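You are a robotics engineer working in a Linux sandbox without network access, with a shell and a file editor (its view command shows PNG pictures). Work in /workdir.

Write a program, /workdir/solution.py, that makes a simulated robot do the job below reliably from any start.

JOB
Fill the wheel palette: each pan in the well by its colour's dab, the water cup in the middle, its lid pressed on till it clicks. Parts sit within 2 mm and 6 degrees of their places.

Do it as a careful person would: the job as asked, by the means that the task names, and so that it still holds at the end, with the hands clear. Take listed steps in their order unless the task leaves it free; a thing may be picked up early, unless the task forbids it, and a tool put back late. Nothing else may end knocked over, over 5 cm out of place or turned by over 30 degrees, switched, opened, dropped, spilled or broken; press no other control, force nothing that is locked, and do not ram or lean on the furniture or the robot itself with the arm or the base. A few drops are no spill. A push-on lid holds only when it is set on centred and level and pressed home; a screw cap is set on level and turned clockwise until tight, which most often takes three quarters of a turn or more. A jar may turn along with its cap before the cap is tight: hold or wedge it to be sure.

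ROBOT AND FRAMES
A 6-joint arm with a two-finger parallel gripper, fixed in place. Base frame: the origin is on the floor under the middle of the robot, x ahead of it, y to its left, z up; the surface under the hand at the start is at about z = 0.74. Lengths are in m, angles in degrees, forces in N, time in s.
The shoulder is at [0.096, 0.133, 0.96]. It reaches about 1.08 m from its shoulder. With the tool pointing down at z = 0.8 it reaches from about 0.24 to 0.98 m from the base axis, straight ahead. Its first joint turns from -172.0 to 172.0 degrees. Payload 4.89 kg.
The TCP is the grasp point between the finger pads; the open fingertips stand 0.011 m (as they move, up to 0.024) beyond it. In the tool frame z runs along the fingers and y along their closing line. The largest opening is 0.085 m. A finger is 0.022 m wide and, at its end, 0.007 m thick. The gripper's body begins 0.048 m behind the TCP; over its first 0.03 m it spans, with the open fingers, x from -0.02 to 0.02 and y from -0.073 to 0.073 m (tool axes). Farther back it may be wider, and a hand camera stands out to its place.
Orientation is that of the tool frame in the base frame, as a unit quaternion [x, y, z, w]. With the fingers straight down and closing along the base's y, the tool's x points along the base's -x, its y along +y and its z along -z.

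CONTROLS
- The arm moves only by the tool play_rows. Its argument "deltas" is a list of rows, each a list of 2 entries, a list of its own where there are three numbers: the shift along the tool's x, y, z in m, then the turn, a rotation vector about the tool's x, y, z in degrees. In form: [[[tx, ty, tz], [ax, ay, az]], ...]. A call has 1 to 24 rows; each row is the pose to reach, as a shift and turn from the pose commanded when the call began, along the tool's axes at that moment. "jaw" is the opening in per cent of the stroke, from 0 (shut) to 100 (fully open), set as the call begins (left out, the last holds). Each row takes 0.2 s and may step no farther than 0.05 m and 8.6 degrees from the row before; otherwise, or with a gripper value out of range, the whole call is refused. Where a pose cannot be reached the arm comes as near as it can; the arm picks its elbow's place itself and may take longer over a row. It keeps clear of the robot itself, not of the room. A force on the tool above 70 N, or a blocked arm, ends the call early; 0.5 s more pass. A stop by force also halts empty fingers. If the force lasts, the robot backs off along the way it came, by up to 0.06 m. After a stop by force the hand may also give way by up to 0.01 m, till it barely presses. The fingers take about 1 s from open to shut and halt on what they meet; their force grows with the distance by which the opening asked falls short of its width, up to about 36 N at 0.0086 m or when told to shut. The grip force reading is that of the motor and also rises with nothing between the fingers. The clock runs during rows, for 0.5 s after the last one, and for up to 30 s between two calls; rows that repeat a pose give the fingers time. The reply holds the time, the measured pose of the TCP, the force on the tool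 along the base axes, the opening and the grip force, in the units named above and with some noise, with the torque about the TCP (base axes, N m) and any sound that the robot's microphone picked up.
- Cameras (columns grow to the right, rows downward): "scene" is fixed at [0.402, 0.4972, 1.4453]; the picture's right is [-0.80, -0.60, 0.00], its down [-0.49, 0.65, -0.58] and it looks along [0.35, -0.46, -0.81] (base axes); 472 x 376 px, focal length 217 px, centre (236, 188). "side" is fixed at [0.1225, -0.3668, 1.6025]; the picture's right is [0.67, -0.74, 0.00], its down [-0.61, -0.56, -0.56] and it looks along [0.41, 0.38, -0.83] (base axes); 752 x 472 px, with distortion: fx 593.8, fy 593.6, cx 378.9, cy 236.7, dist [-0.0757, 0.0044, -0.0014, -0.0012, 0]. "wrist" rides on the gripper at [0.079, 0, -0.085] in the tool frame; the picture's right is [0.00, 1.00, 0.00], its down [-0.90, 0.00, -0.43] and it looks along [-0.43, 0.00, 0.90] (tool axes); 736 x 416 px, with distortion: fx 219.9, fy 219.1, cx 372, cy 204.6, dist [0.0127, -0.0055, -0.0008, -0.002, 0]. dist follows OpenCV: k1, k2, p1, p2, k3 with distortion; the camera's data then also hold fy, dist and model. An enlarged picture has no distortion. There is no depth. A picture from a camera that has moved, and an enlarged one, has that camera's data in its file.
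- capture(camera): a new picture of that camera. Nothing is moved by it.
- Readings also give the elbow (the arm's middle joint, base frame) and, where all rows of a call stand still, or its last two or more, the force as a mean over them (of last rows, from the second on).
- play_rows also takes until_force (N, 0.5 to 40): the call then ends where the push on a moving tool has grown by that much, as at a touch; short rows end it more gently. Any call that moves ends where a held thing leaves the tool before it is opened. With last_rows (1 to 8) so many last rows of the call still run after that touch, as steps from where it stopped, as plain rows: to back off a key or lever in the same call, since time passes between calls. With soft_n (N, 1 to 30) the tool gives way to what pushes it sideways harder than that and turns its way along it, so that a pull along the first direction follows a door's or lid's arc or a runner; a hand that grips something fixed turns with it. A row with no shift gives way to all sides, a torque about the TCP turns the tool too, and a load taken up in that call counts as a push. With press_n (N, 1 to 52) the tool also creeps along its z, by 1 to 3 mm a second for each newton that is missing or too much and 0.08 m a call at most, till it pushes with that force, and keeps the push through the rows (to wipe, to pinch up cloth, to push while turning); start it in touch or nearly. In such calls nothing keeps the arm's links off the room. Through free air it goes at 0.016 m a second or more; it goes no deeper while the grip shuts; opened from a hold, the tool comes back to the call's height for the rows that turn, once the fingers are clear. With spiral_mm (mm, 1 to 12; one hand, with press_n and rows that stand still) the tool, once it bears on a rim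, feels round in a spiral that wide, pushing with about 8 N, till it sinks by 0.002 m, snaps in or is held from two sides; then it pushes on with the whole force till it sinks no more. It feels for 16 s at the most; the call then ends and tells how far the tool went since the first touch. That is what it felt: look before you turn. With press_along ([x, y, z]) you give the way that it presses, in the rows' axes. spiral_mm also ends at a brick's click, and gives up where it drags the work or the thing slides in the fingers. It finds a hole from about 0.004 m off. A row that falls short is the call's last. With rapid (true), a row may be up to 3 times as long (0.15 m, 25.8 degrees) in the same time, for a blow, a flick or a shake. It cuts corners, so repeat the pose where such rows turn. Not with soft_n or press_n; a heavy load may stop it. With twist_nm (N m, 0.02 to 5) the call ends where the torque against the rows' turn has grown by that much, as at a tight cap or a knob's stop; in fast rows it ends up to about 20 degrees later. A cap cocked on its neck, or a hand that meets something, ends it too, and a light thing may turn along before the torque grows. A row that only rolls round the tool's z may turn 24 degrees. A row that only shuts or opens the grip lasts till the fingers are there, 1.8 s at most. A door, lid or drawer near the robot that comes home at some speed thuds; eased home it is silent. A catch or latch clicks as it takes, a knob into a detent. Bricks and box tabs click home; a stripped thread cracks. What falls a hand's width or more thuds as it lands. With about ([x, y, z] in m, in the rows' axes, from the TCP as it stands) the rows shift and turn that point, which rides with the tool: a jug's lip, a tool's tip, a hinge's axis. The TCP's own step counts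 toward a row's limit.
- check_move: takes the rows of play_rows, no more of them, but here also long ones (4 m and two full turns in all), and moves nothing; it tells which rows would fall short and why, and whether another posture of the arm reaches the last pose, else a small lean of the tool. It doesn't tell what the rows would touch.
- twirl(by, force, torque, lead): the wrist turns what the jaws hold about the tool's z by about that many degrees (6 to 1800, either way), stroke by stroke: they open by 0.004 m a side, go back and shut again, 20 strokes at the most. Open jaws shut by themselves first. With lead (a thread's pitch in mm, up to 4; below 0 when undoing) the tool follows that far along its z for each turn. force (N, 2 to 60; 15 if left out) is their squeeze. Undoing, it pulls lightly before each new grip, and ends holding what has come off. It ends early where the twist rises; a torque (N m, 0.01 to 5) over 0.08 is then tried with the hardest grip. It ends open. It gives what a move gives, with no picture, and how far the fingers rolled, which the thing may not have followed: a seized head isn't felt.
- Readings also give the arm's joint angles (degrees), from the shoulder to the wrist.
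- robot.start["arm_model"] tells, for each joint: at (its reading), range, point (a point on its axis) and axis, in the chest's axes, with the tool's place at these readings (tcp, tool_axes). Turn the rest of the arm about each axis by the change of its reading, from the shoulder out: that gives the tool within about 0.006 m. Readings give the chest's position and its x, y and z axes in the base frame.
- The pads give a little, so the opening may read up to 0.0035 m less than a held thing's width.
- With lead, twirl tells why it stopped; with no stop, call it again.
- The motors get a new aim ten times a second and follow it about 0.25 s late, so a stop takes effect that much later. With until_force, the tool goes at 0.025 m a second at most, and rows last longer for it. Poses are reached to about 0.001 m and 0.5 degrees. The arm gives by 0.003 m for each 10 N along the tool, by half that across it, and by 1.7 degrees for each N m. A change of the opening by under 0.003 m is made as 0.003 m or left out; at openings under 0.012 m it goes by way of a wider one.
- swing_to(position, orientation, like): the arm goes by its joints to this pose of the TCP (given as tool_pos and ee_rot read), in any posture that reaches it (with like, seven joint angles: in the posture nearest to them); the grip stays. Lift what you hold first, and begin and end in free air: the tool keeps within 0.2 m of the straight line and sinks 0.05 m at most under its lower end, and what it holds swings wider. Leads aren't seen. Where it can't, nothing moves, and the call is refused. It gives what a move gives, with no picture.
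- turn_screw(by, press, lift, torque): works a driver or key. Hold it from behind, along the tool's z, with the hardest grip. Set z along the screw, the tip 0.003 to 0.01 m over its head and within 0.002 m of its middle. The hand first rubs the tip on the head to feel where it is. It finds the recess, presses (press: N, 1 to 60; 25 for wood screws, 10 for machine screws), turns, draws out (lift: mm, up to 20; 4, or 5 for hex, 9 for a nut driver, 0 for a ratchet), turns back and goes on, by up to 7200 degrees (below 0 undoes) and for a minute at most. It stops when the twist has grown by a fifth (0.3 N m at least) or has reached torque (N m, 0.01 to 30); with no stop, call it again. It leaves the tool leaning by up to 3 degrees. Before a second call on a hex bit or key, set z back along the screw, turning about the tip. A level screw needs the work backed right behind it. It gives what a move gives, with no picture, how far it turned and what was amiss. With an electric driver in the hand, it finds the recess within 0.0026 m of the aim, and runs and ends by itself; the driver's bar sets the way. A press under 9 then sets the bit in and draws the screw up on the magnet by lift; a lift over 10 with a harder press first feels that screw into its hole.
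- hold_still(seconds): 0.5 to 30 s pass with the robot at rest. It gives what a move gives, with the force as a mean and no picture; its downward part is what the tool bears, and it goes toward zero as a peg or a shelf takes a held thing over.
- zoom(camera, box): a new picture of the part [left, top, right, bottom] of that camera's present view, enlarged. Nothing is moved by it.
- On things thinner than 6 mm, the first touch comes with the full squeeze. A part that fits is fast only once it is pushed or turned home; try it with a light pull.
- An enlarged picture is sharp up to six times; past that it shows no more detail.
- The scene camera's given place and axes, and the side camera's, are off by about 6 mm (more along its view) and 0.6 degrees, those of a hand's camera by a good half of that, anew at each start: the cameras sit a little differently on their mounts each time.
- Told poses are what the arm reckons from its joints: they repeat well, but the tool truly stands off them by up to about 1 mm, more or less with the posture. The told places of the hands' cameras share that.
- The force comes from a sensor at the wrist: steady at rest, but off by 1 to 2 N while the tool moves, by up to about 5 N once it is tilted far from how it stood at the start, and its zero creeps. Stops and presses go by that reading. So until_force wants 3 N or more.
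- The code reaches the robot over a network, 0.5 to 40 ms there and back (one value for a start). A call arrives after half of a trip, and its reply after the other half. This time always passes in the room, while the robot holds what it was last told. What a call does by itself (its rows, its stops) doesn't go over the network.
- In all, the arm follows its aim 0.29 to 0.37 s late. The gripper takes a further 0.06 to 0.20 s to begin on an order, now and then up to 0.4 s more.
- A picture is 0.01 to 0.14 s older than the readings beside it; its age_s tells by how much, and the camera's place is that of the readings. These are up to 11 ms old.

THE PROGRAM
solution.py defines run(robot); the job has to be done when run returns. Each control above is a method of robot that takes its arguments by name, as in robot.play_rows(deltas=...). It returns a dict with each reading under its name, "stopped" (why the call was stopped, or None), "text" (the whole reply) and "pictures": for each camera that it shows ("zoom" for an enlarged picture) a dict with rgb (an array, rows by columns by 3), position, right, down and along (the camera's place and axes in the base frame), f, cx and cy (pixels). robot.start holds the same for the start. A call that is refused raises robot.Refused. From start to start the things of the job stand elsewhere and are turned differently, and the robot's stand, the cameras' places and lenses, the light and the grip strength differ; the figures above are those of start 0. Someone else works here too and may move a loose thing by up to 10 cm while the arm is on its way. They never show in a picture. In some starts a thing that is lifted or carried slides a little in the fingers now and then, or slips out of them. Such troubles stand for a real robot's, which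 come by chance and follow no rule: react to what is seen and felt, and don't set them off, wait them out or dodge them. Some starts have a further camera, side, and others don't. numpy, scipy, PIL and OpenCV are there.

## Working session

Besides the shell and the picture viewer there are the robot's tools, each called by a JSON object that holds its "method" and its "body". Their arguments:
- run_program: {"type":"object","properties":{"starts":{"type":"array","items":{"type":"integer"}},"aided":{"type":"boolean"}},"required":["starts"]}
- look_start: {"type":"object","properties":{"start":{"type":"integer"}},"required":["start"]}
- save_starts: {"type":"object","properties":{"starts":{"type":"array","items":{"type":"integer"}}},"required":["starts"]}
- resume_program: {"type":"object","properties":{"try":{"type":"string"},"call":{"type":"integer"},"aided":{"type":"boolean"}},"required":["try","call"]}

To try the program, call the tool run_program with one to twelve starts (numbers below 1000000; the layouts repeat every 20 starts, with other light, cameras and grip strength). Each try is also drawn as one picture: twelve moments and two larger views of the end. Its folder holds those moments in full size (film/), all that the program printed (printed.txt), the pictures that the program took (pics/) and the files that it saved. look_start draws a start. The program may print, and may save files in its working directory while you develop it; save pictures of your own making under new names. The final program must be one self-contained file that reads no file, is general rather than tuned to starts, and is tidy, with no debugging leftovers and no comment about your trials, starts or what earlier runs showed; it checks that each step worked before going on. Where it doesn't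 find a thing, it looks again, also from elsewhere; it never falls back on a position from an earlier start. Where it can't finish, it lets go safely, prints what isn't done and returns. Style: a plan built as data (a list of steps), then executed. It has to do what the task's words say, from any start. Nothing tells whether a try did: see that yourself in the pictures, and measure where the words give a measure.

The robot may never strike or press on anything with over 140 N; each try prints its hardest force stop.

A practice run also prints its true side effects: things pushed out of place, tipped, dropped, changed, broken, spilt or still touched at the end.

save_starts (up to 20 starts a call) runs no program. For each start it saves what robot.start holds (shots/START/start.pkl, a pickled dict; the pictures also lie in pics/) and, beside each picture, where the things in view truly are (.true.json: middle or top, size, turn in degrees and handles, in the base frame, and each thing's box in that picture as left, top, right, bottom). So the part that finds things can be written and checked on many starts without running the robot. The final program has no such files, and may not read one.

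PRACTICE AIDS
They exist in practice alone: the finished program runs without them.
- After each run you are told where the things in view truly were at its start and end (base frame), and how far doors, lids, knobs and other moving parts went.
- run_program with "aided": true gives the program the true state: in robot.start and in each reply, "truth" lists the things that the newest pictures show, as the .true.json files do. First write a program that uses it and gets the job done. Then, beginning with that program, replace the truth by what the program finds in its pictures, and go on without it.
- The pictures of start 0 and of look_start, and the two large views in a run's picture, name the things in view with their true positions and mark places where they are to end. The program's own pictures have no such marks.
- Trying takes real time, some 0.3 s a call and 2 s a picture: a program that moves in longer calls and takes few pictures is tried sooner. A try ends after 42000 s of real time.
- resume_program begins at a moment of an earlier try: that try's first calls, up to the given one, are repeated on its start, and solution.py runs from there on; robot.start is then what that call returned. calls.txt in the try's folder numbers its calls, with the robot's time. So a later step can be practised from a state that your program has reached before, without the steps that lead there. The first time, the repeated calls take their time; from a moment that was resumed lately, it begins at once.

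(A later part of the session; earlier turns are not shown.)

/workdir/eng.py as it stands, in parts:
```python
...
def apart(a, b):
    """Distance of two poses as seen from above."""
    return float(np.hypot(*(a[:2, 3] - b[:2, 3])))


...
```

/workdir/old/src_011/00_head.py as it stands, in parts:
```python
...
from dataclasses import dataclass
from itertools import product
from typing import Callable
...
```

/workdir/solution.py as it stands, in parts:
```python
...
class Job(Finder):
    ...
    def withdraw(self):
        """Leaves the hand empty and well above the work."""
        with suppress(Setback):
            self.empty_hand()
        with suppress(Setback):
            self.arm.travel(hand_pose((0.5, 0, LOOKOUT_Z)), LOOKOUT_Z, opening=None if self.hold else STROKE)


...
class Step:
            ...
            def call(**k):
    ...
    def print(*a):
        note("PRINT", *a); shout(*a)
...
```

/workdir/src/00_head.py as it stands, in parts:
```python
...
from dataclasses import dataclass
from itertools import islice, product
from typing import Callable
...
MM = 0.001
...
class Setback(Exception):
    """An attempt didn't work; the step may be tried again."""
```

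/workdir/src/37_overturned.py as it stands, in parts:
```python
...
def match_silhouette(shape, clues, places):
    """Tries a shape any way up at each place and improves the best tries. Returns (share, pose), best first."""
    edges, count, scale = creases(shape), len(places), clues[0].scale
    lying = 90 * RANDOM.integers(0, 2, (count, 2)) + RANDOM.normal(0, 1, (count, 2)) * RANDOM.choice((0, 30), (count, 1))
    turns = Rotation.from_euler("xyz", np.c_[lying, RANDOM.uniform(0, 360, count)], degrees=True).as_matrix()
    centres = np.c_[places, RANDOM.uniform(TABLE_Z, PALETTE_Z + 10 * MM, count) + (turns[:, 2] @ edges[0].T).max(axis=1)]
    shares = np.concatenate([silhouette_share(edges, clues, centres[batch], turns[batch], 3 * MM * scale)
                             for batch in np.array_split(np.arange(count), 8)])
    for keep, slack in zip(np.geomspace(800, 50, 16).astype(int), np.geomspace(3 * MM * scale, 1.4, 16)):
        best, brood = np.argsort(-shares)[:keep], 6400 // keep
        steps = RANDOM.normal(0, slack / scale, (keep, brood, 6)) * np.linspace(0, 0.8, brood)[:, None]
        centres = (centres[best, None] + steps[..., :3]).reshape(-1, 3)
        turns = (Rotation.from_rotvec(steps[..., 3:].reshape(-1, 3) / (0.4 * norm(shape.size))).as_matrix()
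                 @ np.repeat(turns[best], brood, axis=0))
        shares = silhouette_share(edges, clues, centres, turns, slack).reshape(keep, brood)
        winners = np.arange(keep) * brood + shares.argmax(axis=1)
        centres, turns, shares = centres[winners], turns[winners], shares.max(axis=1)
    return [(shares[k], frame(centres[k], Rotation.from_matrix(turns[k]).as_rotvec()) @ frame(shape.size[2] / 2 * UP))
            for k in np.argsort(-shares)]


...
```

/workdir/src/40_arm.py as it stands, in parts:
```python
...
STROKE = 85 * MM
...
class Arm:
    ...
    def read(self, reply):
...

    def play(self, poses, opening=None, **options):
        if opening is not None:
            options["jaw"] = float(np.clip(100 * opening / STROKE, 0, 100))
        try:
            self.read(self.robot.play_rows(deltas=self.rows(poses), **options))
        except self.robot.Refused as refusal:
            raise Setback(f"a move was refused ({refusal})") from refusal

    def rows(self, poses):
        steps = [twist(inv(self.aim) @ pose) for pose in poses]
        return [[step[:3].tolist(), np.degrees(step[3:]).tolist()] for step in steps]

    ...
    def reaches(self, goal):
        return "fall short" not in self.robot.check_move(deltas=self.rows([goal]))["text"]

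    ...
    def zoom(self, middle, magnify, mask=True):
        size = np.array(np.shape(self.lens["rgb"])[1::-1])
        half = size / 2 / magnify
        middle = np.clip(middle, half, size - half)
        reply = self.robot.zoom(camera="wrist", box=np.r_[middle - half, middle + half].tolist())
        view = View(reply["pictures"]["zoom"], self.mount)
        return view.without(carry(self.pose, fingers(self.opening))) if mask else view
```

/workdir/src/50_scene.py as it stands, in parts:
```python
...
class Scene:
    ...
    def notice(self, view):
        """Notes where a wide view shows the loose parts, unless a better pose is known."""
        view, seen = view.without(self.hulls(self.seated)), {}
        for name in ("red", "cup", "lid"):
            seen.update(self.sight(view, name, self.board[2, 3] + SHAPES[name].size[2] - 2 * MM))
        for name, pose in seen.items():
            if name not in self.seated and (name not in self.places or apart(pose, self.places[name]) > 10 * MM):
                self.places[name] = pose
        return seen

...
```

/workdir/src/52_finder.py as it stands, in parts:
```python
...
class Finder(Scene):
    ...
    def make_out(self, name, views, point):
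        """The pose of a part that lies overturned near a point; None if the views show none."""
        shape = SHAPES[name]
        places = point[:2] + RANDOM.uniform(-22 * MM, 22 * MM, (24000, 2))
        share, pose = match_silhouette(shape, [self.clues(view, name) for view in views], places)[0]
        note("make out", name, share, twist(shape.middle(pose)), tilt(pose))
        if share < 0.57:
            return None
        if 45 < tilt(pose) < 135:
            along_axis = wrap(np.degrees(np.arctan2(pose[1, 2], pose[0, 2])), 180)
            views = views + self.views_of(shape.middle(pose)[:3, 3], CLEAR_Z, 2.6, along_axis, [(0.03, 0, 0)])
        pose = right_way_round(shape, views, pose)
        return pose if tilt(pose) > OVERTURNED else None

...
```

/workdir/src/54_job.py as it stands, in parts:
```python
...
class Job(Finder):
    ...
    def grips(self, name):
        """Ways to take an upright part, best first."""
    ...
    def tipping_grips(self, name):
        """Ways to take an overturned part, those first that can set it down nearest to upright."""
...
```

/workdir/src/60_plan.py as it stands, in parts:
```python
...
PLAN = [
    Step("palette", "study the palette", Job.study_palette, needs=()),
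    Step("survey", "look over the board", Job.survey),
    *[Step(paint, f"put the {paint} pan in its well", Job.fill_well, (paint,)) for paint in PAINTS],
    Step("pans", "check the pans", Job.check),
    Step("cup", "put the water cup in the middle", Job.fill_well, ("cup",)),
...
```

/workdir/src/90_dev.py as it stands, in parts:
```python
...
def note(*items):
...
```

```bash
cd /workdir && cat src/54_job.py src/60_plan.py src/90_dev.py
```

```text
# ---------------------------------------------------------------- handling

MOST_YAW = 120
SQUEEZE = 9 * MM
HOOKING = [(2.2, 13, 5), (2.2, 9.5, 5), (-0.5, 9.5, 5), (-0.5, 7, 0), (0, 2.5, 0)]
SPARE_SPOTS = list(product((-0.21, -0.26), (-0.05, -0.15, 0.05)))
LEANING_YAW = -90  # leaning to the right keeps the wrist away from its singular posture
LEANS = np.arange(-28, 63, 3)


@dataclass
class Grip:
    """A way to take a part: its width, the room a side for the fingers, the hand's lean to set it down."""
    merit: float
    tool: np.ndarray
    width: float
    room: float = 0.0
    lean: float = 0.0


@dataclass
class Hold:
    """A part between the fingers, with its pose in the tool frame."""
    name: str
    pose: np.ndarray
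    grip: Grip

    def hull(self):
        return carry(self.pose, SHAPES[self.name].hull())


class Job(Finder):
    """The steps that change the scene."""

    def __init__(self, robot):
        super().__init__(robot)
        self.hold = None

    def grips(self, name):
        """Ways to take an upright part, best first."""
        shape, options = SHAPES[name], []
        for (turn, width, span), room, shift, less in product(
                shape.sides(), (7, 4, 2), [0] if shape.round else (0, 4, -4), (0, 0.3)):
            height = fingertip(width) - shape.grip_depth * (1 - less)
            tool = self.places[name] @ spin(turn) @ frame((shift * MM, 0, height)) @ DOWNWARD
            yaw = abs(heading(tool @ DOWNWARD))
            if yaw <= MOST_YAW:
                free = self.room_for_hand(tool, (width + 2 * room * MM, width), [name]) / MM
                merit = (min(free, 6) + 2 * min(free, 2) + 0.4 * room - 0.4 * abs(shift) - 5 * less
                         - 2.5 * (width > span) - yaw / 100 + 20 * tool[2, 0])
                if free > 0:
                    options.append(Grip(merit, tool, width, room * MM))
        return sorted(options, key=lambda grip: -grip.merit)

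    def tipping_grips(self, name):
        """Ways to take an overturned part, those first that can set it down nearest to upright."""
        shape, pose, options = SHAPES[name], self.places[name], []
        for (turn, width, span), pitch in product(shape.sides(), (-32, -22, -10, 0, 14, 28)):
            middle = shape.middle(pose) @ spin(turn)
            yaw, roll = np.degrees([np.arctan2(-middle[0, 1], middle[1, 1]), np.arcsin(np.clip(middle[2, 1], -1, 1))])
            roll *= abs(roll) > 8
            if abs(yaw) > MOST_YAW or abs(roll) > 33:
                continue
            aimed = hand_pose(middle[:3, 3], yaw, pitch, roll)
            cost, lean = min((landing_cost(shape, span, tilt(hand_pose(UP, 0, lean) @ inv(aimed) @ pose)), lean)
                             for lean in LEANS)
            side = np.array(list(product(np.linspace(-0.5, 0.5, 9) * span * (not shape.round), [0],
                                         np.linspace(-0.5, 0.5, 13) * shape.size[2])))
            leaning = hand_pose(UP, 0, lean)
            for shift, depth in product(MM * np.arange(-9, 10, 3), MM * np.arange(-4, 11, 2)):
                tool = aimed @ frame((shift, 0, depth - fingertip(width)))
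                x, _, z = carry(inv(tool) @ middle, side).T
                held = np.mean((np.abs(x) < 10 * MM) & (z < fingertip(width) - MM))
                fall = (carry(leaning @ inv(tool) @ pose, shape.hull())[:, 2].min()
                        - carry(leaning, fingers(width))[..., 2].min()) / MM + 2
                if held > 0.3:
                    merit = 8 * min(held, 0.6) - cost - max(0, fall) - abs(yaw) / 100 - (abs(pitch) + 3 * abs(roll)) / 30
                    options.append(Grip(merit - 50 * abs(shift), tool, width, lean=lean))
        for grip in sorted(options, key=lambda grip: -grip.merit):
            for grip.room in (6 * MM, 3 * MM):
                if self.room_for_hand(grip.tool, (grip.width + 2 * grip.room, grip.width), [name]) > 3.2 * MM:
                    yield grip
                    break

    def hand_for(self, target):
        """The tool pose that brings the held part to a target, turned the handiest way."""
        name, openings = self.hold.name, [self.hold.grip.width + 6 * MM]
        turns = np.arange(0, 360, 10 if SHAPES[name].round else 180)
        ignore = [name, "cup"] if name == "lid" else [name]
        return max((target @ spin(turn) @ inv(self.hold.pose) for turn in turns), key=lambda tool: min(
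            self.room_for_hand(tool, openings, ignore, True) / MM, 3) - abs(heading(tool @ DOWNWARD)) / 30)

    def pick(self, name):
        """Takes a part that has just been measured."""
        arm, shape, pose = self.arm, SHAPES[name], self.places[name]
        upright = tilt(pose) < OVERTURNED
        self.notice(arm.look(pose[:3, 3], 1.4))
        self.places[name] = pose
        options = self.grips(name) if upright else self.tipping_grips(name)
        grip = next((grip for grip in islice(options, 40) if arm.reaches(grip.tool)), None)
        if grip is None:
            raise Setback("there is no room to take it")
        note("grip", name, grip.merit, heading(grip.tool @ DOWNWARD), grip.width, grip.room, "pitch", float(np.degrees(np.arcsin(grip.tool[2, 0]))), "lean", grip.lean)
        tool, inside = grip.tool, inv(grip.tool) @ pose
        depth = fingertip(grip.width) - carry(inside, shape.hull())[:, 2].min()
        arm.travel(back(tool, depth + 22 * MM), CLEAR_Z, opening=grip.width + 2 * grip.room)
        if upright:
            now, share = fit_outline([arm.look(pose[:3, 3], 3)], shape.outline, pose,
                                     (2, 1, 0.6), (2, 2, 0.01, 0.01, 0.01, 2))
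            note("confirm", twist(inv(pose) @ now), share)
            if share < 0.5 or apart(now, pose) > 2 * MM:
                raise Setback("it has been moved")
            tool = now @ inv(inside)
        arm.move(back(tool, depth + 5 * MM))
        if not arm.move(tool, step=3 * MM, until_force=5):
            raise Setback("the fingers met something")
        self.hold = Hold(name, inside, grip)
        del self.places[name]
        arm.set_jaws(grip.width - SQUEEZE)
        x, _, z, _, pitch, _ = twist(inv(arm.pose) @ tool)
        self.hold.pose = frame((x, 0, z), pitch * LEFT) @ inside
        note("held", arm.opening, twist(inv(arm.pose) @ tool))
        self.check_hold()
        arm.move(raised(arm.aim, 12 * MM), step=6 * MM)
        self.check_hold()

    def fetch(self, name):
        """Takes a measured part the right way up; an overturned one is first tipped over on the table."""
        for _ in range(6):
            overturned = tilt(self.places[name]) >= OVERTURNED
            self.pick(name)
            if not overturned:
                return
            self.put_down(self.hold.grip.lean)
            self.find(name)
        raise Setback("it won't stay the right way up")

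    def check_hold(self):
        if abs(self.arm.opening - self.hold.grip.width) > 3.6 * MM:
            if self.arm.opening < self.hold.grip.width - SQUEEZE + 3 * MM:
                self.let_go(self.palette[2, 3])
                raise Setback("it isn't between the fingers")
            raise Setback("it lies askew between the fingers")

    def let_go(self, top=None):
        """Opens the fingers and lifts them off the part, which is expected below with its top at that height."""
        arm, hold = self.arm, self.hold
        self.hold = None
        place = self.places[hold.name] = SHAPES[hold.name].standing(arm.pose @ hold.pose)
        place[2, 3] = place[2, 3] if top is None else top
        arm.set_jaws(max(arm.opening, hold.grip.width) + 2 * min(hold.grip.room, 4 * MM))
        rise = carry(arm.pose, hold.hull())[:, 2].max() - carry(arm.pose, fingers(arm.opening))[..., 2].min()
        arm.move(raised(arm.aim, rise + 8 * MM), step=6 * MM)

    def carry_to(self, tool):
        """Takes the held part to a tool pose, low but clear of everything on the way."""
        load = np.vstack([self.hold.hull(), *fingers(self.arm.opening)])
        below = max(-(load @ pose[2, :3]).min() for pose in (self.arm.pose, tool))
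        way = np.linspace(self.arm.pose[:2, 3], tool[:2, 3], 30)
        tops = [hull[:, 2].max() for hull in self.hulls(SHAPES) if norm(way - hull[:, :2].mean(axis=0), axis=1).min() < 0.09]
        arrived = self.arm.travel(tool, max(tops + [self.palette[2, 3] + 8 * MM]) + 9 * MM + below, step=25 * MM)
        self.check_hold()
        if not arrived:
            raise Setback("the arm didn't get there")

    def see_hold(self, top=None):
        """Renews the held part's place in the fingers from a picture, given its height if that was felt."""
        arm, shape = self.arm, SHAPES[self.hold.name]
        pose = arm.pose @ self.hold.pose
        if top is not None:
            pose[2, 3] = top
        view = arm.look(pose[:3, 3], 3 if shape.round else 5, mask=False)
        image = [60 * np.log(view.white + 6)]
        free, share = fit_outline([view], shape.outline, pose, (5, 3, 2, 1, 0.6), (3, 3, 2, 4, 4, 1), image)
        pose[:3, 3] = view.on_plane(view.project(free[:3, 3]), pose[2, 3])
        outline = shape.outline if shape.round else lambda eye: PAN_INSIDE[facing(PAN_INSIDE, eye) > -0.3]
        pose, _ = fit_outline([view], outline, pose, (1, 0.6, 0.4), (1, 1, 0.01, 0.01, 0.01, 0.5), image)
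        slid = norm(carry(inv(self.hold.pose) @ inv(arm.pose), pose[:3, 3]))
        note("in hand", twist(inv(self.hold.pose) @ inv(arm.pose) @ pose), share, "free", twist(inv(pose) @ free))
        if share < 0.5 or slid > 4.5 * MM or tilt(inv(pose) @ free) > 9:
            raise Setback("it has slid in the fingers")
        self.hold.pose = inv(arm.pose) @ pose

    def see_palette(self):
        """Renews the palette's pose with a part in the hand."""
        view = self.arm.look(self.palette[:3, 3], 1.5)
        return self.track_palette(view.without([carry(self.arm.pose, self.hold.hull())]))

    def hover(self, seat, lift):
        """Brings the held part over its seat, and makes sure of both."""
        self.carry_to(back(self.hand_for(self.palette @ seat), lift))
        if not self.see_palette():
            raise Setback("the palette has been moved")
        self.see_hold()

    def lower_into_well(self, seat):
        """Feels the held part into its well; where it meets the rim it is rubbed round till it sinks."""
        arm, shape = self.arm, SHAPES[self.hold.name]
        for _ in range(3):
            home = self.hand_for(self.palette @ seat)
            arm.home_in(back(home, WELL_DEPTH + 1.2 * MM), carry(self.hold.pose, shape.foot()), 0.25 * MM)
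            self.check_hold()
            arm.move(back(arm.aim, -WELL_DEPTH - 3.2 * MM), step=MM, pressing=True, until_force=4)
            note("probe", UP, "off", twist(inv(home) @ arm.pose), "F", arm.force)
            if arm.pose[2, 3] - home[2, 3] > 2.2 * MM:
                arm.rub(3, 1.2 * MM)
                note("rub", twist(inv(home) @ arm.pose), "F", arm.force)
            self.check_hold()
            if arm.pose[2, 3] - home[2, 3] < 2.2 * MM:
                return
            if self.see_palette():
                self.see_hold(self.palette[2, 3] + shape.size[2])
            arm.move(back(arm.aim, 4 * MM))
        raise Setback("it won't go into its well")

    def lower_onto_cup(self, seat):
        """Hooks the held lid's edge over the cup and swings it level; failing that, feels round for the fit."""
        arm = self.arm
        home = self.hand_for(self.palette @ seat)
        skirt = frame(carry(self.hold.pose, -LID.size[2] * UP))

        def poised(ahead, above, lean):
            return home @ frame((ahead * MM, 0, -above * MM)) @ skirt @ spin(-lean, LEFT) @ inv(skirt)

        arm.home_in(poised(*HOOKING[0]), skirt[None, :3, 3], 0.3 * MM)
        self.check_hold()
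        for stage in HOOKING[1:]:
            arm.move(poised(*stage), step=0.7 * MM, until_force=4)
        note("hook", twist(inv(home) @ arm.pose), arm.force)
        if arm.pose[2, 3] - home[2, 3] > 4.5 * MM:
            arm.move(back(arm.aim, 4 * MM), poised(0, 12, 0), step=2 * MM)
            arm.feel_round(6, 3 * MM)
            note("spiral", twist(inv(home) @ arm.pose), arm.force)
            if arm.pose[2, 3] - home[2, 3] > 3.5 * MM:
                arm.move(back(arm.aim, 10 * MM), step=MM)
                raise Setback("it won't go over the cup")
            arm.move(poised(0, 3, 0), step=MM, until_force=6)

    def press_lid(self, seat):
        """Pushes on the lid's middle with shut fingers, harder and harder, till it clicks home."""
        arm = self.arm
        arm.travel(hand_pose(carry(self.palette @ seat, (fingertip(0) + 22 * MM) * UP)), CLEAR_Z)
        arm.set_jaws(0)
        self.track_palette(arm.look(self.palette[:3, 3], 1.5))
        home = hand_pose(carry(self.palette @ seat, fingertip(0) * UP))
        arm.home_in(back(home, 14 * MM), np.zeros((1, 3)), 0.6 * MM)
        free, clicks = arm.force, arm.clicks
        arm.move(back(home, -2 * MM), step=2 * MM, until_force=4)
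        for _ in range(16):
            push, height = arm.force[2] - free[2], arm.pose[2, 3] - home[2, 3]
            note("press", twist(inv(home) @ arm.pose), arm.force - free, arm.clicks)
            pressed = push > (18 if arm.clicks > clicks else 52)
            if pressed or height < -4 * MM or (height > 3.5 * MM and push > 8):
                break
            arm.move(back(arm.aim, -1.8 * MM), step=MM, pressing=True)
        arm.move(back(home, 25 * MM), step=8 * MM)
        if not pressed:
            raise Setback("it doesn't lie level on the cup")

    def put_down(self, lean=0):
        """Sets the held part on the free table in front of the board, with the hand leaning as told."""
        spots = [hand_pose(carry(self.board, (x, y, 0.01)), LEANING_YAW, lean) for x, y in SPARE_SPOTS]
        spot = max(spots, key=lambda tool: min(self.room_for_hand(tool, [0, STROKE], [], True), 0.03))
        above = spot[:3, 3] + 0.06 * UP
        try:
            self.carry_to(hand_pose(above, LEANING_YAW))
            self.arm.move(hand_pose(above, LEANING_YAW, lean))
            self.check_hold()
        finally:
            if self.hold is not None:
                self.lay_down()
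            self.arm.move(raised(self.arm.aim, max(0, CLEAR_Z - self.arm.aim[2, 3])))
            self.arm.move(hand_pose(self.arm.aim[:3, 3], heading(self.arm.aim @ DOWNWARD)))

    def lay_down(self):
        """Lowers the held part till it touches, or the fingertips nearly do, and lets go."""
        arm, start, table = self.arm, self.arm.aim, self.board[2, 3] - BOARD_SIZE[2]
        part, tips = (carry(start, body)[..., 2].min() - table for body in (self.hold.hull(), fingers(arm.opening)))
        if arm.move(raised(start, min(0, 12 * MM - min(part, tips))), step=4 * MM, until_force=4):
            arm.move(raised(start, 1.5 * MM - tips), step=1.5 * MM, until_force=4)
        note("laid", part / MM, tips / MM, (start[2, 3] - arm.pose[2, 3]) / MM, arm.force)
        self.let_go(table + SHAPES[self.hold.name].size[2])

    def empty_hand(self):
        """Lifts the hand out from between the parts, and sets down whatever it holds."""
        with suppress(Setback):
            if self.hold is not None:
                self.check_hold()
        if self.arm.pose[2, 3] < CLEAR_Z:
            self.arm.move(raised(self.arm.aim, 15 * MM), step=5 * MM)
        if self.hold is not None:
            self.put_down()

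    def recover(self):
        """After a setback: empties the hand and makes sure of the palette and of what is already done."""
        with suppress(Setback):
            self.empty_hand()
        if self.hold is None and self.palette is not None:
            with suppress(Setback):
                self.refind_palette()
                self.inspect()

    def confirm_seat(self, name):
        self.places[name] = self.palette @ self.seats[name]
        if not self.sits(name):
            raise Setback("it doesn't sit in its place")

    def fill_well(self, name):
        if not self.sits(name):
            self.fetch(name)
            self.hover(self.seats[name], 16 * MM)
            self.lower_into_well(self.seats[name])
            self.let_go()
            self.confirm_seat(name)

    def fit_lid(self, name):
        seat = self.seats[name]
        seat[:2, 3] = self.seated["cup"][:2, 3]
        if not self.sits(name):
            self.fetch(name)
            self.hover(seat, 20 * MM)
            self.lower_onto_cup(seat)
            self.let_go()
        self.places[name] = self.palette @ self.seated.pop(name, seat)
        self.press_lid(seat)
        self.confirm_seat(name)

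    def withdraw(self):
        """Leaves the hand empty and well above the work."""
        with suppress(Setback):
            self.empty_hand()
        with suppress(Setback):
            self.arm.travel(hand_pose((0.5, 0, LOOKOUT_Z)), LOOKOUT_Z, opening=None if self.hold else STROKE)


# ---------------------------------------------------------------- the plan

MOST_TRIES, MOST_KNOCKS = 7, 3


@dataclass(frozen=True)
class Step:
    """`goal` names what the step achieves; it is due while that is undone and its `needs` are done."""
    goal: str
    title: str
    action: Callable
    arguments: tuple = ()
    needs: tuple = ("palette",)


PLAN = [
    Step("palette", "study the palette", Job.study_palette, needs=()),
    Step("survey", "look over the board", Job.survey),
    *[Step(paint, f"put the {paint} pan in its well", Job.fill_well, (paint,)) for paint in PAINTS],
    Step("pans", "check the pans", Job.check),
    Step("cup", "put the water cup in the middle", Job.fill_well, ("cup",)),
    Step("lid", "press the lid on the cup", Job.fit_lid, ("lid",), needs=("cup",)),
    Step("all", "check the whole palette", Job.check),
]


def execute(job, plan):
    """Does the first due step, again and again; so what a check finds undone is done anew."""
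    tries = Counter()
    while job.hold is None and job.arm.knocks < MOST_KNOCKS:
        due = [step for step in plan if step.goal not in job.done
               and job.done.issuperset(step.needs) and tries[step.goal] < MOST_TRIES]
        if not due:
            return
        step = due[0]
        tries[step.goal] += 1
        note("STEP", step.title)
        try:
            step.action(job, *step.arguments)
            job.done.add(step.goal)
        except Setback as setback:
            print(f"Setback in '{step.title}': {setback}.")
            job.recover()


def run(robot):
    job = Job(robot)
    try:
        execute(job, PLAN)
    finally:
        job.withdraw()
        undone = [step.title for step in PLAN if step.goal not in job.done]
        print("Not done: " + "; ".join(undone) + "." if undone else "The palette is filled and the lid is on.")


NOTES, CALLS = [], [0]


def note(*items):
    out = []
    for item in items:
        if isinstance(item, np.ndarray) and item.shape == (6,):
            item = item * [1e3, 1e3, 1e3, 57.3, 57.3, 57.3]
        if isinstance(item, np.ndarray):
            item = "[" + " ".join(f"{v:.2f}" for v in item) + "]"
        out.append(f"{item:.3f}" if isinstance(item, float) else str(item))
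    NOTES.append(" ".join(out) + f"  #{CALLS[0]}")


plain_run = run


def run(robot):
    import pickle, traceback
    pics = []

    class Spy:
        def __getattr__(self, name):
            thing = getattr(robot, name)
            if name not in ("zoom", "play_rows", "check_move", "swing_to", "hold_still"):
                return thing

            def call(**k):
                reply = thing(**k)
                CALLS[0] += 1
                if name == "zoom":
                    p = dict(reply["pictures"]["zoom"])
                    p["rgb"] = cv2.imencode(".jpg", np.asarray(p["rgb"], np.uint8), [cv2.IMWRITE_JPEG_QUALITY, 97])[1]
                    j = jobs[0]
                    p["state"] = dict(tool=j.arm.pose, opening=j.arm.opening, palette=j.palette, board=j.board, seated=dict(j.seated), places=dict(j.places),
                                      hold=j.hold and (j.hold.name, j.hold.pose))
                    p["truth"] = reply.get("truth")
                    pics.append(p)
                    note("  pic", len(pics) - 1)
                elif reply["stopped"] or "heard" in reply["text"]:
                    note("  STOP", str(reply["stopped"])[:50], reply.get("heard"), "t", reply.get("t"), reply["tool_pos"], reply["wrist_force"], reply["grip_width"])
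                return reply
            return call

    global print
    shout = print
    def print(*a):
        note("PRINT", *a); shout(*a)
    init = Job.__init__
    jobs = []
    def keep(self, r):
        init(self, r); jobs.append(self)
    Job.__init__ = keep
    try:
        if "wrist" not in robot.start.get("pictures", {}):
            robot.start["pictures"] = robot.capture(camera="wrist")["pictures"]
        globals().get("experiment", plain_run)(Spy())
    except Exception:
        print(traceback.format_exc()[-900:])
    open("notes.txt", "w").write("\n".join(NOTES) + "\n")
    j = jobs[0]
    pickle.dump(dict(pics=pics, mount=j.arm.mount, palette=j.palette, paints=j.paints, seats=j.seats, dabs=j.dab_edges), open("log.pkl", "wb"))


def restore(robot, folder, pic):
    import pickle
    log = pickle.load(open(f"/workdir/runs/{folder}/log.pkl", "rb"))
    job, state = Job(robot), log["pics"][pic]["state"]
    job.arm.mount, job.paints, job.seats, job.dab_edges = (log[k] for k in ("mount", "paints", "seats", "dabs"))
    job.palette, job.board, job.seated, job.places = (state[k] for k in ("palette", "board", "seated", "places"))
    job.done = {"palette", "survey", *job.seated}
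    if state["hold"]:
        name, pose = state["hold"]
        width = min(SHAPES[name].size[:2], key=lambda w: abs(w - job.arm.opening))
        job.hold = Hold(name, pose, Grip(0, None, width, 7 * MM))
    return job
```

```bash
cd /workdir && cp -r src old/src_023 && python - <<'E'
import re
def sub(f,a,b):
    s=open(f).read(); assert s.count(a)==1,(f,a,s.count(a)); open(f,'w').write(s.replace(a,b))
sub('src/54_job.py','''        options = self.grips(name) if upright else self.tipping_grips(name)
        grip = next((grip for grip in islice(options, 40) if arm.reaches(grip.tool)), None)
        if grip is None:
            raise Setback("there is no room to take it")
''','''        grip = self.first_in_reach(self.grips(name) if upright else self.tipping_grips(name))
''')
sub('src/54_job.py','''    def hand_for(self, target):''','''    def first_in_reach(self, grips):
        """The first grip that the arm can get to; each orientation of the hand is asked about once."""
        refused = []
        for grip in grips:
            if not any(np.allclose(grip.tool[:3, :3], turn) for turn in refused):
                if self.arm.reaches(grip.tool):
                    return grip
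                refused.append(grip.tool[:3, :3])
        raise Setback("there is no room to take it")

    def hand_for(self, target):''')
sub('src/00_head.py','from itertools import islice, product','from itertools import product')
sub('src/37_overturned.py','''    for keep, slack in zip(np.geomspace(800, 50, 16).astype(int), np.geomspace(3 * MM * scale, 1.4, 16)):
''','''    slacks = np.geomspace(3 * MM * scale, max(0.55 * MM * scale, 1.4), 16)
    for keep, slack in zip(np.geomspace(800, 50, 16).astype(int), slacks):
''')
sub('src/52_finder.py','if share < 0.57:','if share < 0.6:')
sub('src/50_scene.py','''            if name not in self.seated and (name not in self.places or apart(pose, self.places[name]) > 10 * MM):
''','''            known = self.places.get(name)
            if name not in self.seated and (known is None or 10 * MM < apart(pose, known) < 150 * MM):
''')
sub('src/54_job.py','''step=MM, pressing=True, until_force=4)
            note("probe"''','''step=0.5 * MM, pressing=True, until_force=3)
            note("probe"''')
E
cat exp/flip.py; cat exp/slips.py; cat t_lying.py | head -60; ls runs
```

```text
def experiment(robot):
    """Turns parts upside down with the program's own tipping, then lets the plan run."""
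    import random
    global landing_cost
    rnd, plain, left = random.Random(), Job.fill_well, {"red", "green", "cup", "lid"}
    honest = landing_cost

    def tell(name):
        for t in robot.capture(camera="scene")["truth"]:
            if t["name"].split()[0] == name != "cup" or t["name"].endswith(name):
                note("LIES", name, t["centre"], t["yaw"], t["tilt"]); return t

    def spoil(job, name):
        global landing_cost, OVERTURNED
        if name not in left: return
        left.discard(name)
        rnd.seed(float(job.palette[0, 3]) + len(left))
        try:
            for _ in range(4):
                job.find(name)
                if tilt(job.places[name]) > 150: break
                landing_cost = lambda shape, span, d: honest(Shape(shape.size, shape.round, 0, shape.size[2] - shape.balance_depth), span, 180 - d)
                OVERTURNED = -1
                job.pick(name); OVERTURNED = 30
                job.put_down(job.hold.grip.lean); tell(name)
            landing_cost = honest
            if name != "cup":
                OVERTURNED = 999; keep = job.places[name]
                job.places[name] = SHAPES[name].standing(keep) @ spin(0); Job.pick_blind(job, name)
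                OVERTURNED = 30
                on = name == "red"
                x, y = (rnd.uniform(-.05, 0), rnd.uniform(-.0, .07)) if on else (rnd.uniform(-.08, .05), rnd.choice((1, -1)) * rnd.uniform(.13, .15))
                at = job.palette[:3, 3] + (x, y, 0.036 if on else 0.031)
                job.arm.travel(hand_pose(at, rnd.uniform(-90, 90)), 0.86); job.let_go(); tell(name)
                job.places[name] = frame((at[0] + rnd.uniform(-.03, .03), at[1] + rnd.uniform(-.03, .03), job.palette[2, 3]))
        finally:
            landing_cost, OVERTURNED = honest, 30
        raise Setback("spoilt on purpose")

    def pick_blind(job, name):
        grip = job.grips(name)[0]; arm = job.arm
        arm.travel(back(grip.tool, 0.03), CLEAR_Z, opening=grip.width + 0.014); arm.move(grip.tool, step=3 * MM, until_force=5)
        job.hold = Hold(name, inv(grip.tool) @ job.places.pop(name), grip); arm.set_jaws(grip.width - SQUEEZE)
    Job.pick_blind = pick_blind

    def wrap_step(action):
        def act(job, name):
            spoil(job, name); action(job, name)
        return act
    PLAN[:] = [Step(s.goal, s.title, wrap_step(s.action), s.arguments, s.needs) if s.arguments else s for s in PLAN if s.goal not in ("blue", "teal", "brown", "purple", "pink")]
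    plain_run(robot)


def experiment(robot):
    import random
    rnd, plain, left = random.Random(), Job.hover, {"red", "blue", "green", "pink", "cup", "lid"}

    def hover(job, seat, lift):
        name, arm = job.hold.name, job.arm
        if name not in left:
            return plain(job, seat, lift)
        left.discard(name)
        rnd.seed(float(job.palette[0, 3]) + len(left))
        on = rnd.random() < (0.6 if name in PAINTS else 0.3)
        x, y = (rnd.uniform(-.06, .03), rnd.uniform(-.07, .07)) if on else (rnd.uniform(-.1, .02), rnd.choice((1, -1)) * rnd.uniform(.11, .2))
        at = job.palette[:3, 3] + (x, y, 0.068 if name in PAINTS else 0.085)
        arm.travel(hand_pose(at + 0.02 * UP, -90), at[2] + 0.02)
        arm.move(hand_pose(at + 0.02 * UP, -90, 62), hand_pose(at, -90, 62))
        arm.set_jaws(STROKE); job.hold = None
        arm.move(hand_pose(at + 0.02 * UP, -90, 62), hand_pose(at + 0.02 * UP, -90))
        job.places[name] = frame((at[0] + rnd.uniform(-.03, .03), at[1] + rnd.uniform(-.03, .03), job.palette[2, 3]))
        for t in robot.capture(camera="scene")["truth"]:
            if t["name"].split()[0] == name or t["name"].endswith(name):
                note("DROPPED", name, t["centre"], t["yaw"], t["tilt"])
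        raise Setback("dropped on purpose")

    Job.hover = hover
    plain_run(robot)
from lying import *
import eng, time
np.set_printoptions(precision=1,suppress=True,linewidth=170)
def lines_of(st):
    P=st['palette']; out=[]
    for w in WELLS:
        for z in (0,-WELL_DEPTH): out.append(carry(P@w,np.array([[1,1,0],[-1,1,0],[-1,-1,0],[1,-1,0]])*(*WELL_SIZE,0)/2+z*UP))
    for z in (0,-WELL_DEPTH): out.append(carry(P,circle(MIDDLE_WELL_RADIUS,0,z)[:,:3]))
    return out
def prep(L,i,name):
    v=L['V'](i); st=L['pics'][i]['state']
    for s in (1,-1): v.hide(carry(st['tool'],finger(st['opening'],s)))
    for n in SHAPES:
        p=st['palette']@st['seated'][n] if n in st['seated'] else st['places'].get(n)
        if p is not None and n!=name: v.hide(carry(p,SHAPES[n].hull()))
    for d in DABS: v.hide(carry(st['palette']@d,np.array([[1,1,0],[-1,1,0],[-1,-1,0],[1,-1,0]])*(4.5*MM,11*MM,0)),1.5*MM)
    return v,lines_of(st)
if __name__=='__main__':
  rng=np.random.default_rng(1); ims=[]
  for k,(r,L,n,t,w,p) in enumerate(samples()):
    if k not in (3,4,6,11,17,19,20,22,23,26,28,29,30,33,35,36,37): continue
    vs=[prep(L,i,n) for i in p]; t0=time.time()
    cl=[Clues(v,l) for v,l in vs]; sh=SHAPES[n]
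    sc,pose=match_silhouette(sh,cl,np.array(t['centre'][:2])+rng.uniform(-.012,.012,2)+rng.uniform(-.022,.022,(24000,2)))[0]
    eng.NOTES.clear(); pose=right_way_round(sh,[v for v,_ in vs],pose)
    c=carry(pose,-sh.size[2]/2*UP)
    print(k,n,f'{sc:.2f}',(c-t['centre'])/MM,f'tilt {tilt(pose):.0f}/{t["tilt"]} {time.time()-t0:.1f}s',[x.split('#')[0][6:].strip() for x in eng.NOTES])
    v=vs[1][0]; im=v.rgb.copy(); im[cl[1].unclear>0]*=0.6; im[cl[1].cells]=(0,255,0)
    im=draw(v,carry(pose@frame(-sh.size[2]/2*UP),creases(sh)[0]),im=im)
    ims.append(cv2.getRectSubPix(im,(240,240),tuple(map(float,v.project(np.array(t['centre']))))))
  save('a',ims,6)
002_start1
003_start1
004_start0
005_start0
006_start0
007_start0
008_start12
008_start14
008_start18
008_start19
008_start2
008_start4
008_start7
008_start8
009_start0
010_start1
010_start2
010_start3
010_start4
010_start5
010_start6
010_start7
010_start8
011_start23
011_start28
011_start29
011_start30
011_start31
011_start33
011_start35
011_start36
012_start23
013_start23
014_start33
015_start33
016_start33
017_start33
018_start2
018_start3
018_start5
018_start6
018_start7
018_start8
019_start0
019_start23
019_start33
019_start36
020_start3
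020_start8
021_start3
022_start0
022_start6
023_start0
```

```bash
cd /workdir && cat src/*.py exp/flip.py > solution.py && python -c "import ast;ast.parse(open('solution.py').read())"
```

```text
(no output)
```

{"method": "run_program", "body": {"starts": [0,5], "aided": true}}

```text
start 0: the program ran to its end; ended at 1200 s after 791 calls; force stops 0; side effects: none; picture: runs/024_start0/film.png
truly, at the start (base frame, m): red watercolour pan middle [0.443, 0.013, 0.746], turned -48.0 degrees; orange watercolour pan middle [0.52, -0.291, 0.752], turned 119.0 degrees; yellow watercolour pan middle [0.58, 0.315, 0.754], turned 45.0 degrees; green watercolour pan middle [0.55, -0.123, 0.754], turned -178.0 degrees; teal watercolour pan middle [0.594, 0.231, 0.754], turned 8.0 degrees; blue watercolour pan middle [0.492, 0.282, 0.754], turned 126.0 degrees; purple watercolour pan middle [0.491, -0.146, 0.754], turned -33.0 degrees; pink watercolour pan middle [0.524, 0.231, 0.754], turned 2.0 degrees; brown watercolour pan middle [0.594, 0.171, 0.754], turned -1.0 degrees; water cup middle [0.641, -0.125, 0.768], turned -108.0 degrees; cup lid middle [0.637, -0.288, 0.753], turned 93.0 degrees; wheel palette middle [0.589, 0.026, 0.754], turned -90.0 degrees; palette project board middle [0.594, 0.026, 0.744], turned -90.0 degrees; palette leaflet middle [0.854, -0.042, 0.873], turned -91.0 degrees
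truly, at the end (base frame, m): red watercolour pan middle [0.652, 0.026, 0.762], turned 0.0 degrees; orange watercolour pan middle [0.637, -0.015, 0.762], turned 140.0 degrees; yellow watercolour pan middle [0.6, -0.036, 0.762], turned -80.0 degrees; green watercolour pan middle [0.558, -0.028, 0.762], turned 60.0 degrees; teal watercolour pan middle [0.594, 0.231, 0.754], turned 8.0 degrees; blue watercolour pan middle [0.492, 0.282, 0.754], turned 126.0 degrees; purple watercolour pan middle [0.491, -0.146, 0.754], turned -33.0 degrees; pink watercolour pan middle [0.524, 0.231, 0.754], turned 2.0 degrees; brown watercolour pan middle [0.594, 0.171, 0.754], turned -1.0 degrees; water cup middle [0.59, 0.025, 0.776], turned -120.0 degrees; cup lid middle [0.59, 0.025, 0.792], turned 98.0 degrees; wheel palette middle [0.589, 0.026, 0.754], turned -90.0 degrees; palette project board middle [0.594, 0.026, 0.744], turned -90.0 degrees; palette leaflet middle [0.854, -0.042, 0.873], turned -91.0 degrees
Setback in 'put the red pan in its well': spoilt on purpose.
Setback in 'put the green pan in its well': spoilt on purpose.
Setback in 'put the water cup in the middle': spoilt on purpose.
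Setback in 'press the lid on the cup': spoilt on purpose.
Setback in 'press the lid on the cup': it isn't between the fingers.
The palette is filled and the lid is on.

start 5: the program ran to its end; ended at 1032 s after 670 calls; force stops 0; side effects: none; picture: runs/024_start5/film.png
truly, at the start (base frame, m): red watercolour pan middle [0.674, 0.071, 0.754], turned -6.0 degrees; orange watercolour pan middle [0.704, -0.339, 0.754], turned -5.0 degrees; yellow watercolour pan middle [0.812, 0.213, 0.754], turned -175.0 degrees; green watercolour pan middle [0.674, -0.219, 0.754], turned 9.0 degrees; teal watercolour pan middle [0.822, 0.118, 0.754], turned -132.0 degrees; blue watercolour pan middle [0.648, 0.206, 0.754], turned 146.0 degrees; purple watercolour pan middle [0.674, -0.279, 0.754], turned -5.0 degrees; pink watercolour pan middle [0.697, 0.144, 0.754], turned -152.0 degrees; brown watercolour pan middle [0.813, 0.065, 0.754], turned -144.0 degrees; water cup middle [0.728, -0.259, 0.768], turned 6.0 degrees; cup lid middle [0.796, -0.374, 0.754], turned 154.0 degrees; wheel palette middle [0.739, -0.074, 0.754], turned -90.0 degrees; palette project board middle [0.744, -0.074, 0.744], turned -90.0 degrees
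truly, at the end (base frame, m): red watercolour pan middle [0.801, -0.073, 0.762], turned -180.0 degrees; orange watercolour pan middle [0.787, -0.114, 0.762], turned -40.0 degrees; yellow watercolour pan middle [0.75, -0.135, 0.762], turned 100.0 degrees; green watercolour pan middle [0.708, -0.128, 0.762], turned -120.0 degrees; teal watercolour pan middle [0.822, 0.118, 0.754], turned -132.0 degrees; blue watercolour pan middle [0.648, 0.206, 0.754], turned 146.0 degrees; purple watercolour pan middle [0.674, -0.279, 0.754], turned -5.0 degrees; pink watercolour pan middle [0.697, 0.144, 0.754], turned -152.0 degrees; brown watercolour pan middle [0.813, 0.065, 0.754], turned -144.0 degrees; water cup middle [0.74, -0.074, 0.776], turned 7.0 degrees; cup lid middle [0.74, -0.074, 0.792], turned 101.0 degrees; wheel palette middle [0.739, -0.074, 0.754], turned -90.0 degrees; palette project board middle [0.744, -0.074, 0.744], turned -90.0 degrees
Setback in 'put the red pan in its well': spoilt on purpose.
Setback in 'put the green pan in its well': spoilt on purpose.
Setback in 'put the water cup in the middle': spoilt on purpose.
Setback in 'press the lid on the cup': spoilt on purpose.
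The palette is filled and the lid is on.
```

```bash
cd /workdir && grep -E "probe|rub" runs/024_start*/notes.txt | cut -c1-150 | head -40; grep -n -B25 "isn't between" runs/024_start0/notes.txt | grep -v " pic " | cut -c1-170
```

```text
runs/024_start0/notes.txt:probe [0.00 0.00 1.00] off [0.30 -0.00 -4.39 0.03 -0.04 0.29] F [-0.30 0.30 0.50]  #41
runs/024_start0/notes.txt:rub [0.45 -0.28 -1.29 -0.04 -0.13 0.29] F [-0.30 0.30 2.90]  #42
runs/024_start0/notes.txt:probe [0.00 0.00 1.00] off [0.51 -0.10 -1.04 -0.21 -0.14 -0.10] F [0.40 -0.10 0.80]  #72
runs/024_start0/notes.txt:probe [0.00 0.00 1.00] off [-0.08 0.08 -2.95 -0.28 -0.12 0.09] F [-0.50 -0.70 0.50]  #196
runs/024_start0/notes.txt:rub [0.03 -0.22 -0.15 -0.05 -0.12 0.09] F [-1.00 0.10 2.80]  #197
runs/024_start0/notes.txt:probe [0.00 0.00 1.00] off [0.02 0.28 0.15 0.19 -0.24 0.23] F [0.20 -0.70 -0.20]  #407
runs/024_start0/notes.txt:probe [0.00 0.00 1.00] off [-0.04 0.25 1.02 0.08 -0.13 0.06] F [0.10 -0.40 0.10]  #569
runs/024_start5/notes.txt:probe [0.00 0.00 1.00] off [0.26 0.09 -0.22 0.20 -0.20 0.00] F [0.20 0.00 0.00]  #41
runs/024_start5/notes.txt:probe [0.00 0.00 1.00] off [0.08 -0.26 -0.12 -0.15 0.08 -0.18] F [0.40 0.10 0.80]  #73
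runs/024_start5/notes.txt:probe [0.00 0.00 1.00] off [0.15 0.44 -0.17 0.49 -0.02 -0.04] F [-0.30 -0.10 0.00]  #193
runs/024_start5/notes.txt:probe [0.00 0.00 1.00] off [0.14 0.33 -0.49 -0.04 0.12 0.01] F [0.00 0.00 1.10]  #342
runs/024_start5/notes.txt:probe [0.00 0.00 1.00] off [0.10 -0.19 0.59 -0.09 -0.12 0.06] F [-0.73 0.65 3.01]  #482
453-measure lid 3 [385.51 -15.18 751.51 19.80 10.64 -0.00] 0.217 dz -9.049 22.478  #674
455-make out lid 0.930 [380.85 -2.62 767.01 0.42 126.80 127.03] 89.895  #675
457-mouth 0.410 0.040  #677
458-mouth 0.110 0.190  #677
459-mouth 0.530 0.660  #677
461-grip lid 0.888 -84.632 0.050 0.006 pitch -21.232 lean 62  #683
462-held 0.050 [-0.26 0.32 -0.28 0.20 0.13 0.08]  #688
463-  STOP stopped in row 11: the force on the tool changed b None t 1087.500 [0.383, -0.0246, 0.7632] [0.3, -1.0, -1.0] 0.050  #693
464-laid 55.544 58.728 55.177 [0.30 -1.00 -1.00]  #693
468-measure lid 3 [382.81 -9.99 752.82 0.36 0.75 -0.00] 0.933 dz -7.738 0.832  #703
469-mouth 0.990 0.070  #703
470-mouth 0.910 0.060  #703
471-mouth 0.920 0.070  #703
473-grip lid 12.800 0.002 0.050 0.007 pitch 0.000 lean 0.000  #705
475-confirm [-0.28 -0.12 -0.00 0.00 0.00 0.00] 0.900  #707
476-held 0.051 [-0.04 0.79 0.42 0.11 0.23 0.34]  #710
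477-  STOP stopped in row 6: the held thing left the tool; th None t 1112.800 [0.4366, -0.0005, 0.8311] [0.4, -1.1, -0.8] 0.041  #712
478:PRINT Setback in 'press the lid on the cup': it isn't between the fingers.  #714
```

```bash
cd /workdir && python - <<'E'
def sub(f,a,b):
    s=open(f).read(); assert s.count(a)==1,(f,a,s.count(a)); open(f,'w').write(s.replace(a,b))
sub('src/40_arm.py','''    def play(self, poses, opening=None, **options):
        if opening is not None:
            options["jaw"] = float(np.clip(100 * opening / STROKE, 0, 100))
        try:
            self.read(self.robot.play_rows(deltas=self.rows(poses), **options))
        except self.robot.Refused as refusal:
            raise Setback(f"a move was refused ({refusal})") from refusal
''','''    def call(self, control, **arguments):
        try:
            return control(**arguments)
        except self.robot.Refused as refusal:
            raise Setback(f"the robot refused ({refusal})") from refusal

    def play(self, poses, opening=None, **options):
        if opening is not None:
            options["jaw"] = float(np.clip(100 * opening / STROKE, 0, 100))
        self.read(self.call(self.robot.play_rows, deltas=self.rows(poses), **options))
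''')
sub('src/40_arm.py','self.robot.check_move(deltas=self.rows([goal]))["text"]','self.call(self.robot.check_move, deltas=self.rows([goal]))["text"]')
sub('src/40_arm.py','self.robot.zoom(camera="wrist", box=np.r_[middle - half, middle + half].tolist())','self.call(self.robot.zoom, camera="wrist", box=np.r_[middle - half, middle + half].tolist())')
sub('src/60_plan.py','''    finally:
        job.withdraw()
        undone = [step.title for step in PLAN if step.goal not in job.done]
        print("Not done: " + "; ".join(undone) + "." if undone else "The palette is filled and the lid is on.")
''','''    except Exception as error:  # whatever went wrong, the hand is still emptied and withdrawn
        print(f"Stopped by an error: {error!r}.")
    job.withdraw()
    undone = [step.title for step in PLAN if step.goal not in job.done]
    print("Not done: " + "; ".join(undone) + "." if undone else "The palette is filled and the lid is on.")
''')
E
cat > build.py <<'E'
import glob,re,ast
s=''.join(open(f).read() for f in sorted(glob.glob('src/*.py')) if 'dev' not in f)
s=''.join(l for l in s.splitlines(True) if not re.match(r'\s*note\(',l)).rstrip()+'\n'
ast.parse(s); assert 'note(' not in s
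open('solution.py','w').write(s)
print(len(s.splitlines()),'lines; longest',max(map(len,s.splitlines())))
t=ast.parse(s)
names={n.id for n in ast.walk(t) if isinstance(n,ast.Name) and isinstance(n.ctx,ast.Load)}|{n.attr for n in ast.walk(t) if isinstance(n,ast.Attribute) and isinstance(n.ctx,ast.Load)}
for n in ast.walk(t):
    if isinstance(n,(ast.FunctionDef,ast.ClassDef)) and n.name not in names and n.name not in('run','__init__'): print('unused def',n.name)
    if isinstance(n,(ast.Import,ast.ImportFrom)):
        for a in n.names:
            if (a.asname or a.name) not in names: print('unused import',a.name)
    if isinstance(n,ast.FunctionDef):
        st={m.id for m in ast.walk(n) if isinstance(m,ast.Name) and isinstance(m.ctx,ast.Store)}|{a.arg for a in n.args.args}
        ld={m.id for m in ast.walk(n) if isinstance(m,ast.Name) and isinstance(m.ctx,ast.Load)}
        if st-ld-{'_'}: print('unused in',n.name,st-ld-{'_'})
for n in t.body:
    if isinstance(n,ast.Assign):
        for m in ast.walk(n.targets[0]):
            if isinstance(m,ast.Name) and m.id not in names: print('unused const',m.id)
E
python build.py; awk 'length>120{print FILENAME":"FNR": "length}' solution.py; python -c "import solution"
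```

```text
1424 lines; longest 128
solution.py:580: 121
solution.py:582: 121
solution.py:607: 126
solution.py:847: 128
solution.py:854: 122
solution.py:1116: 121
solution.py:1203: 125
```

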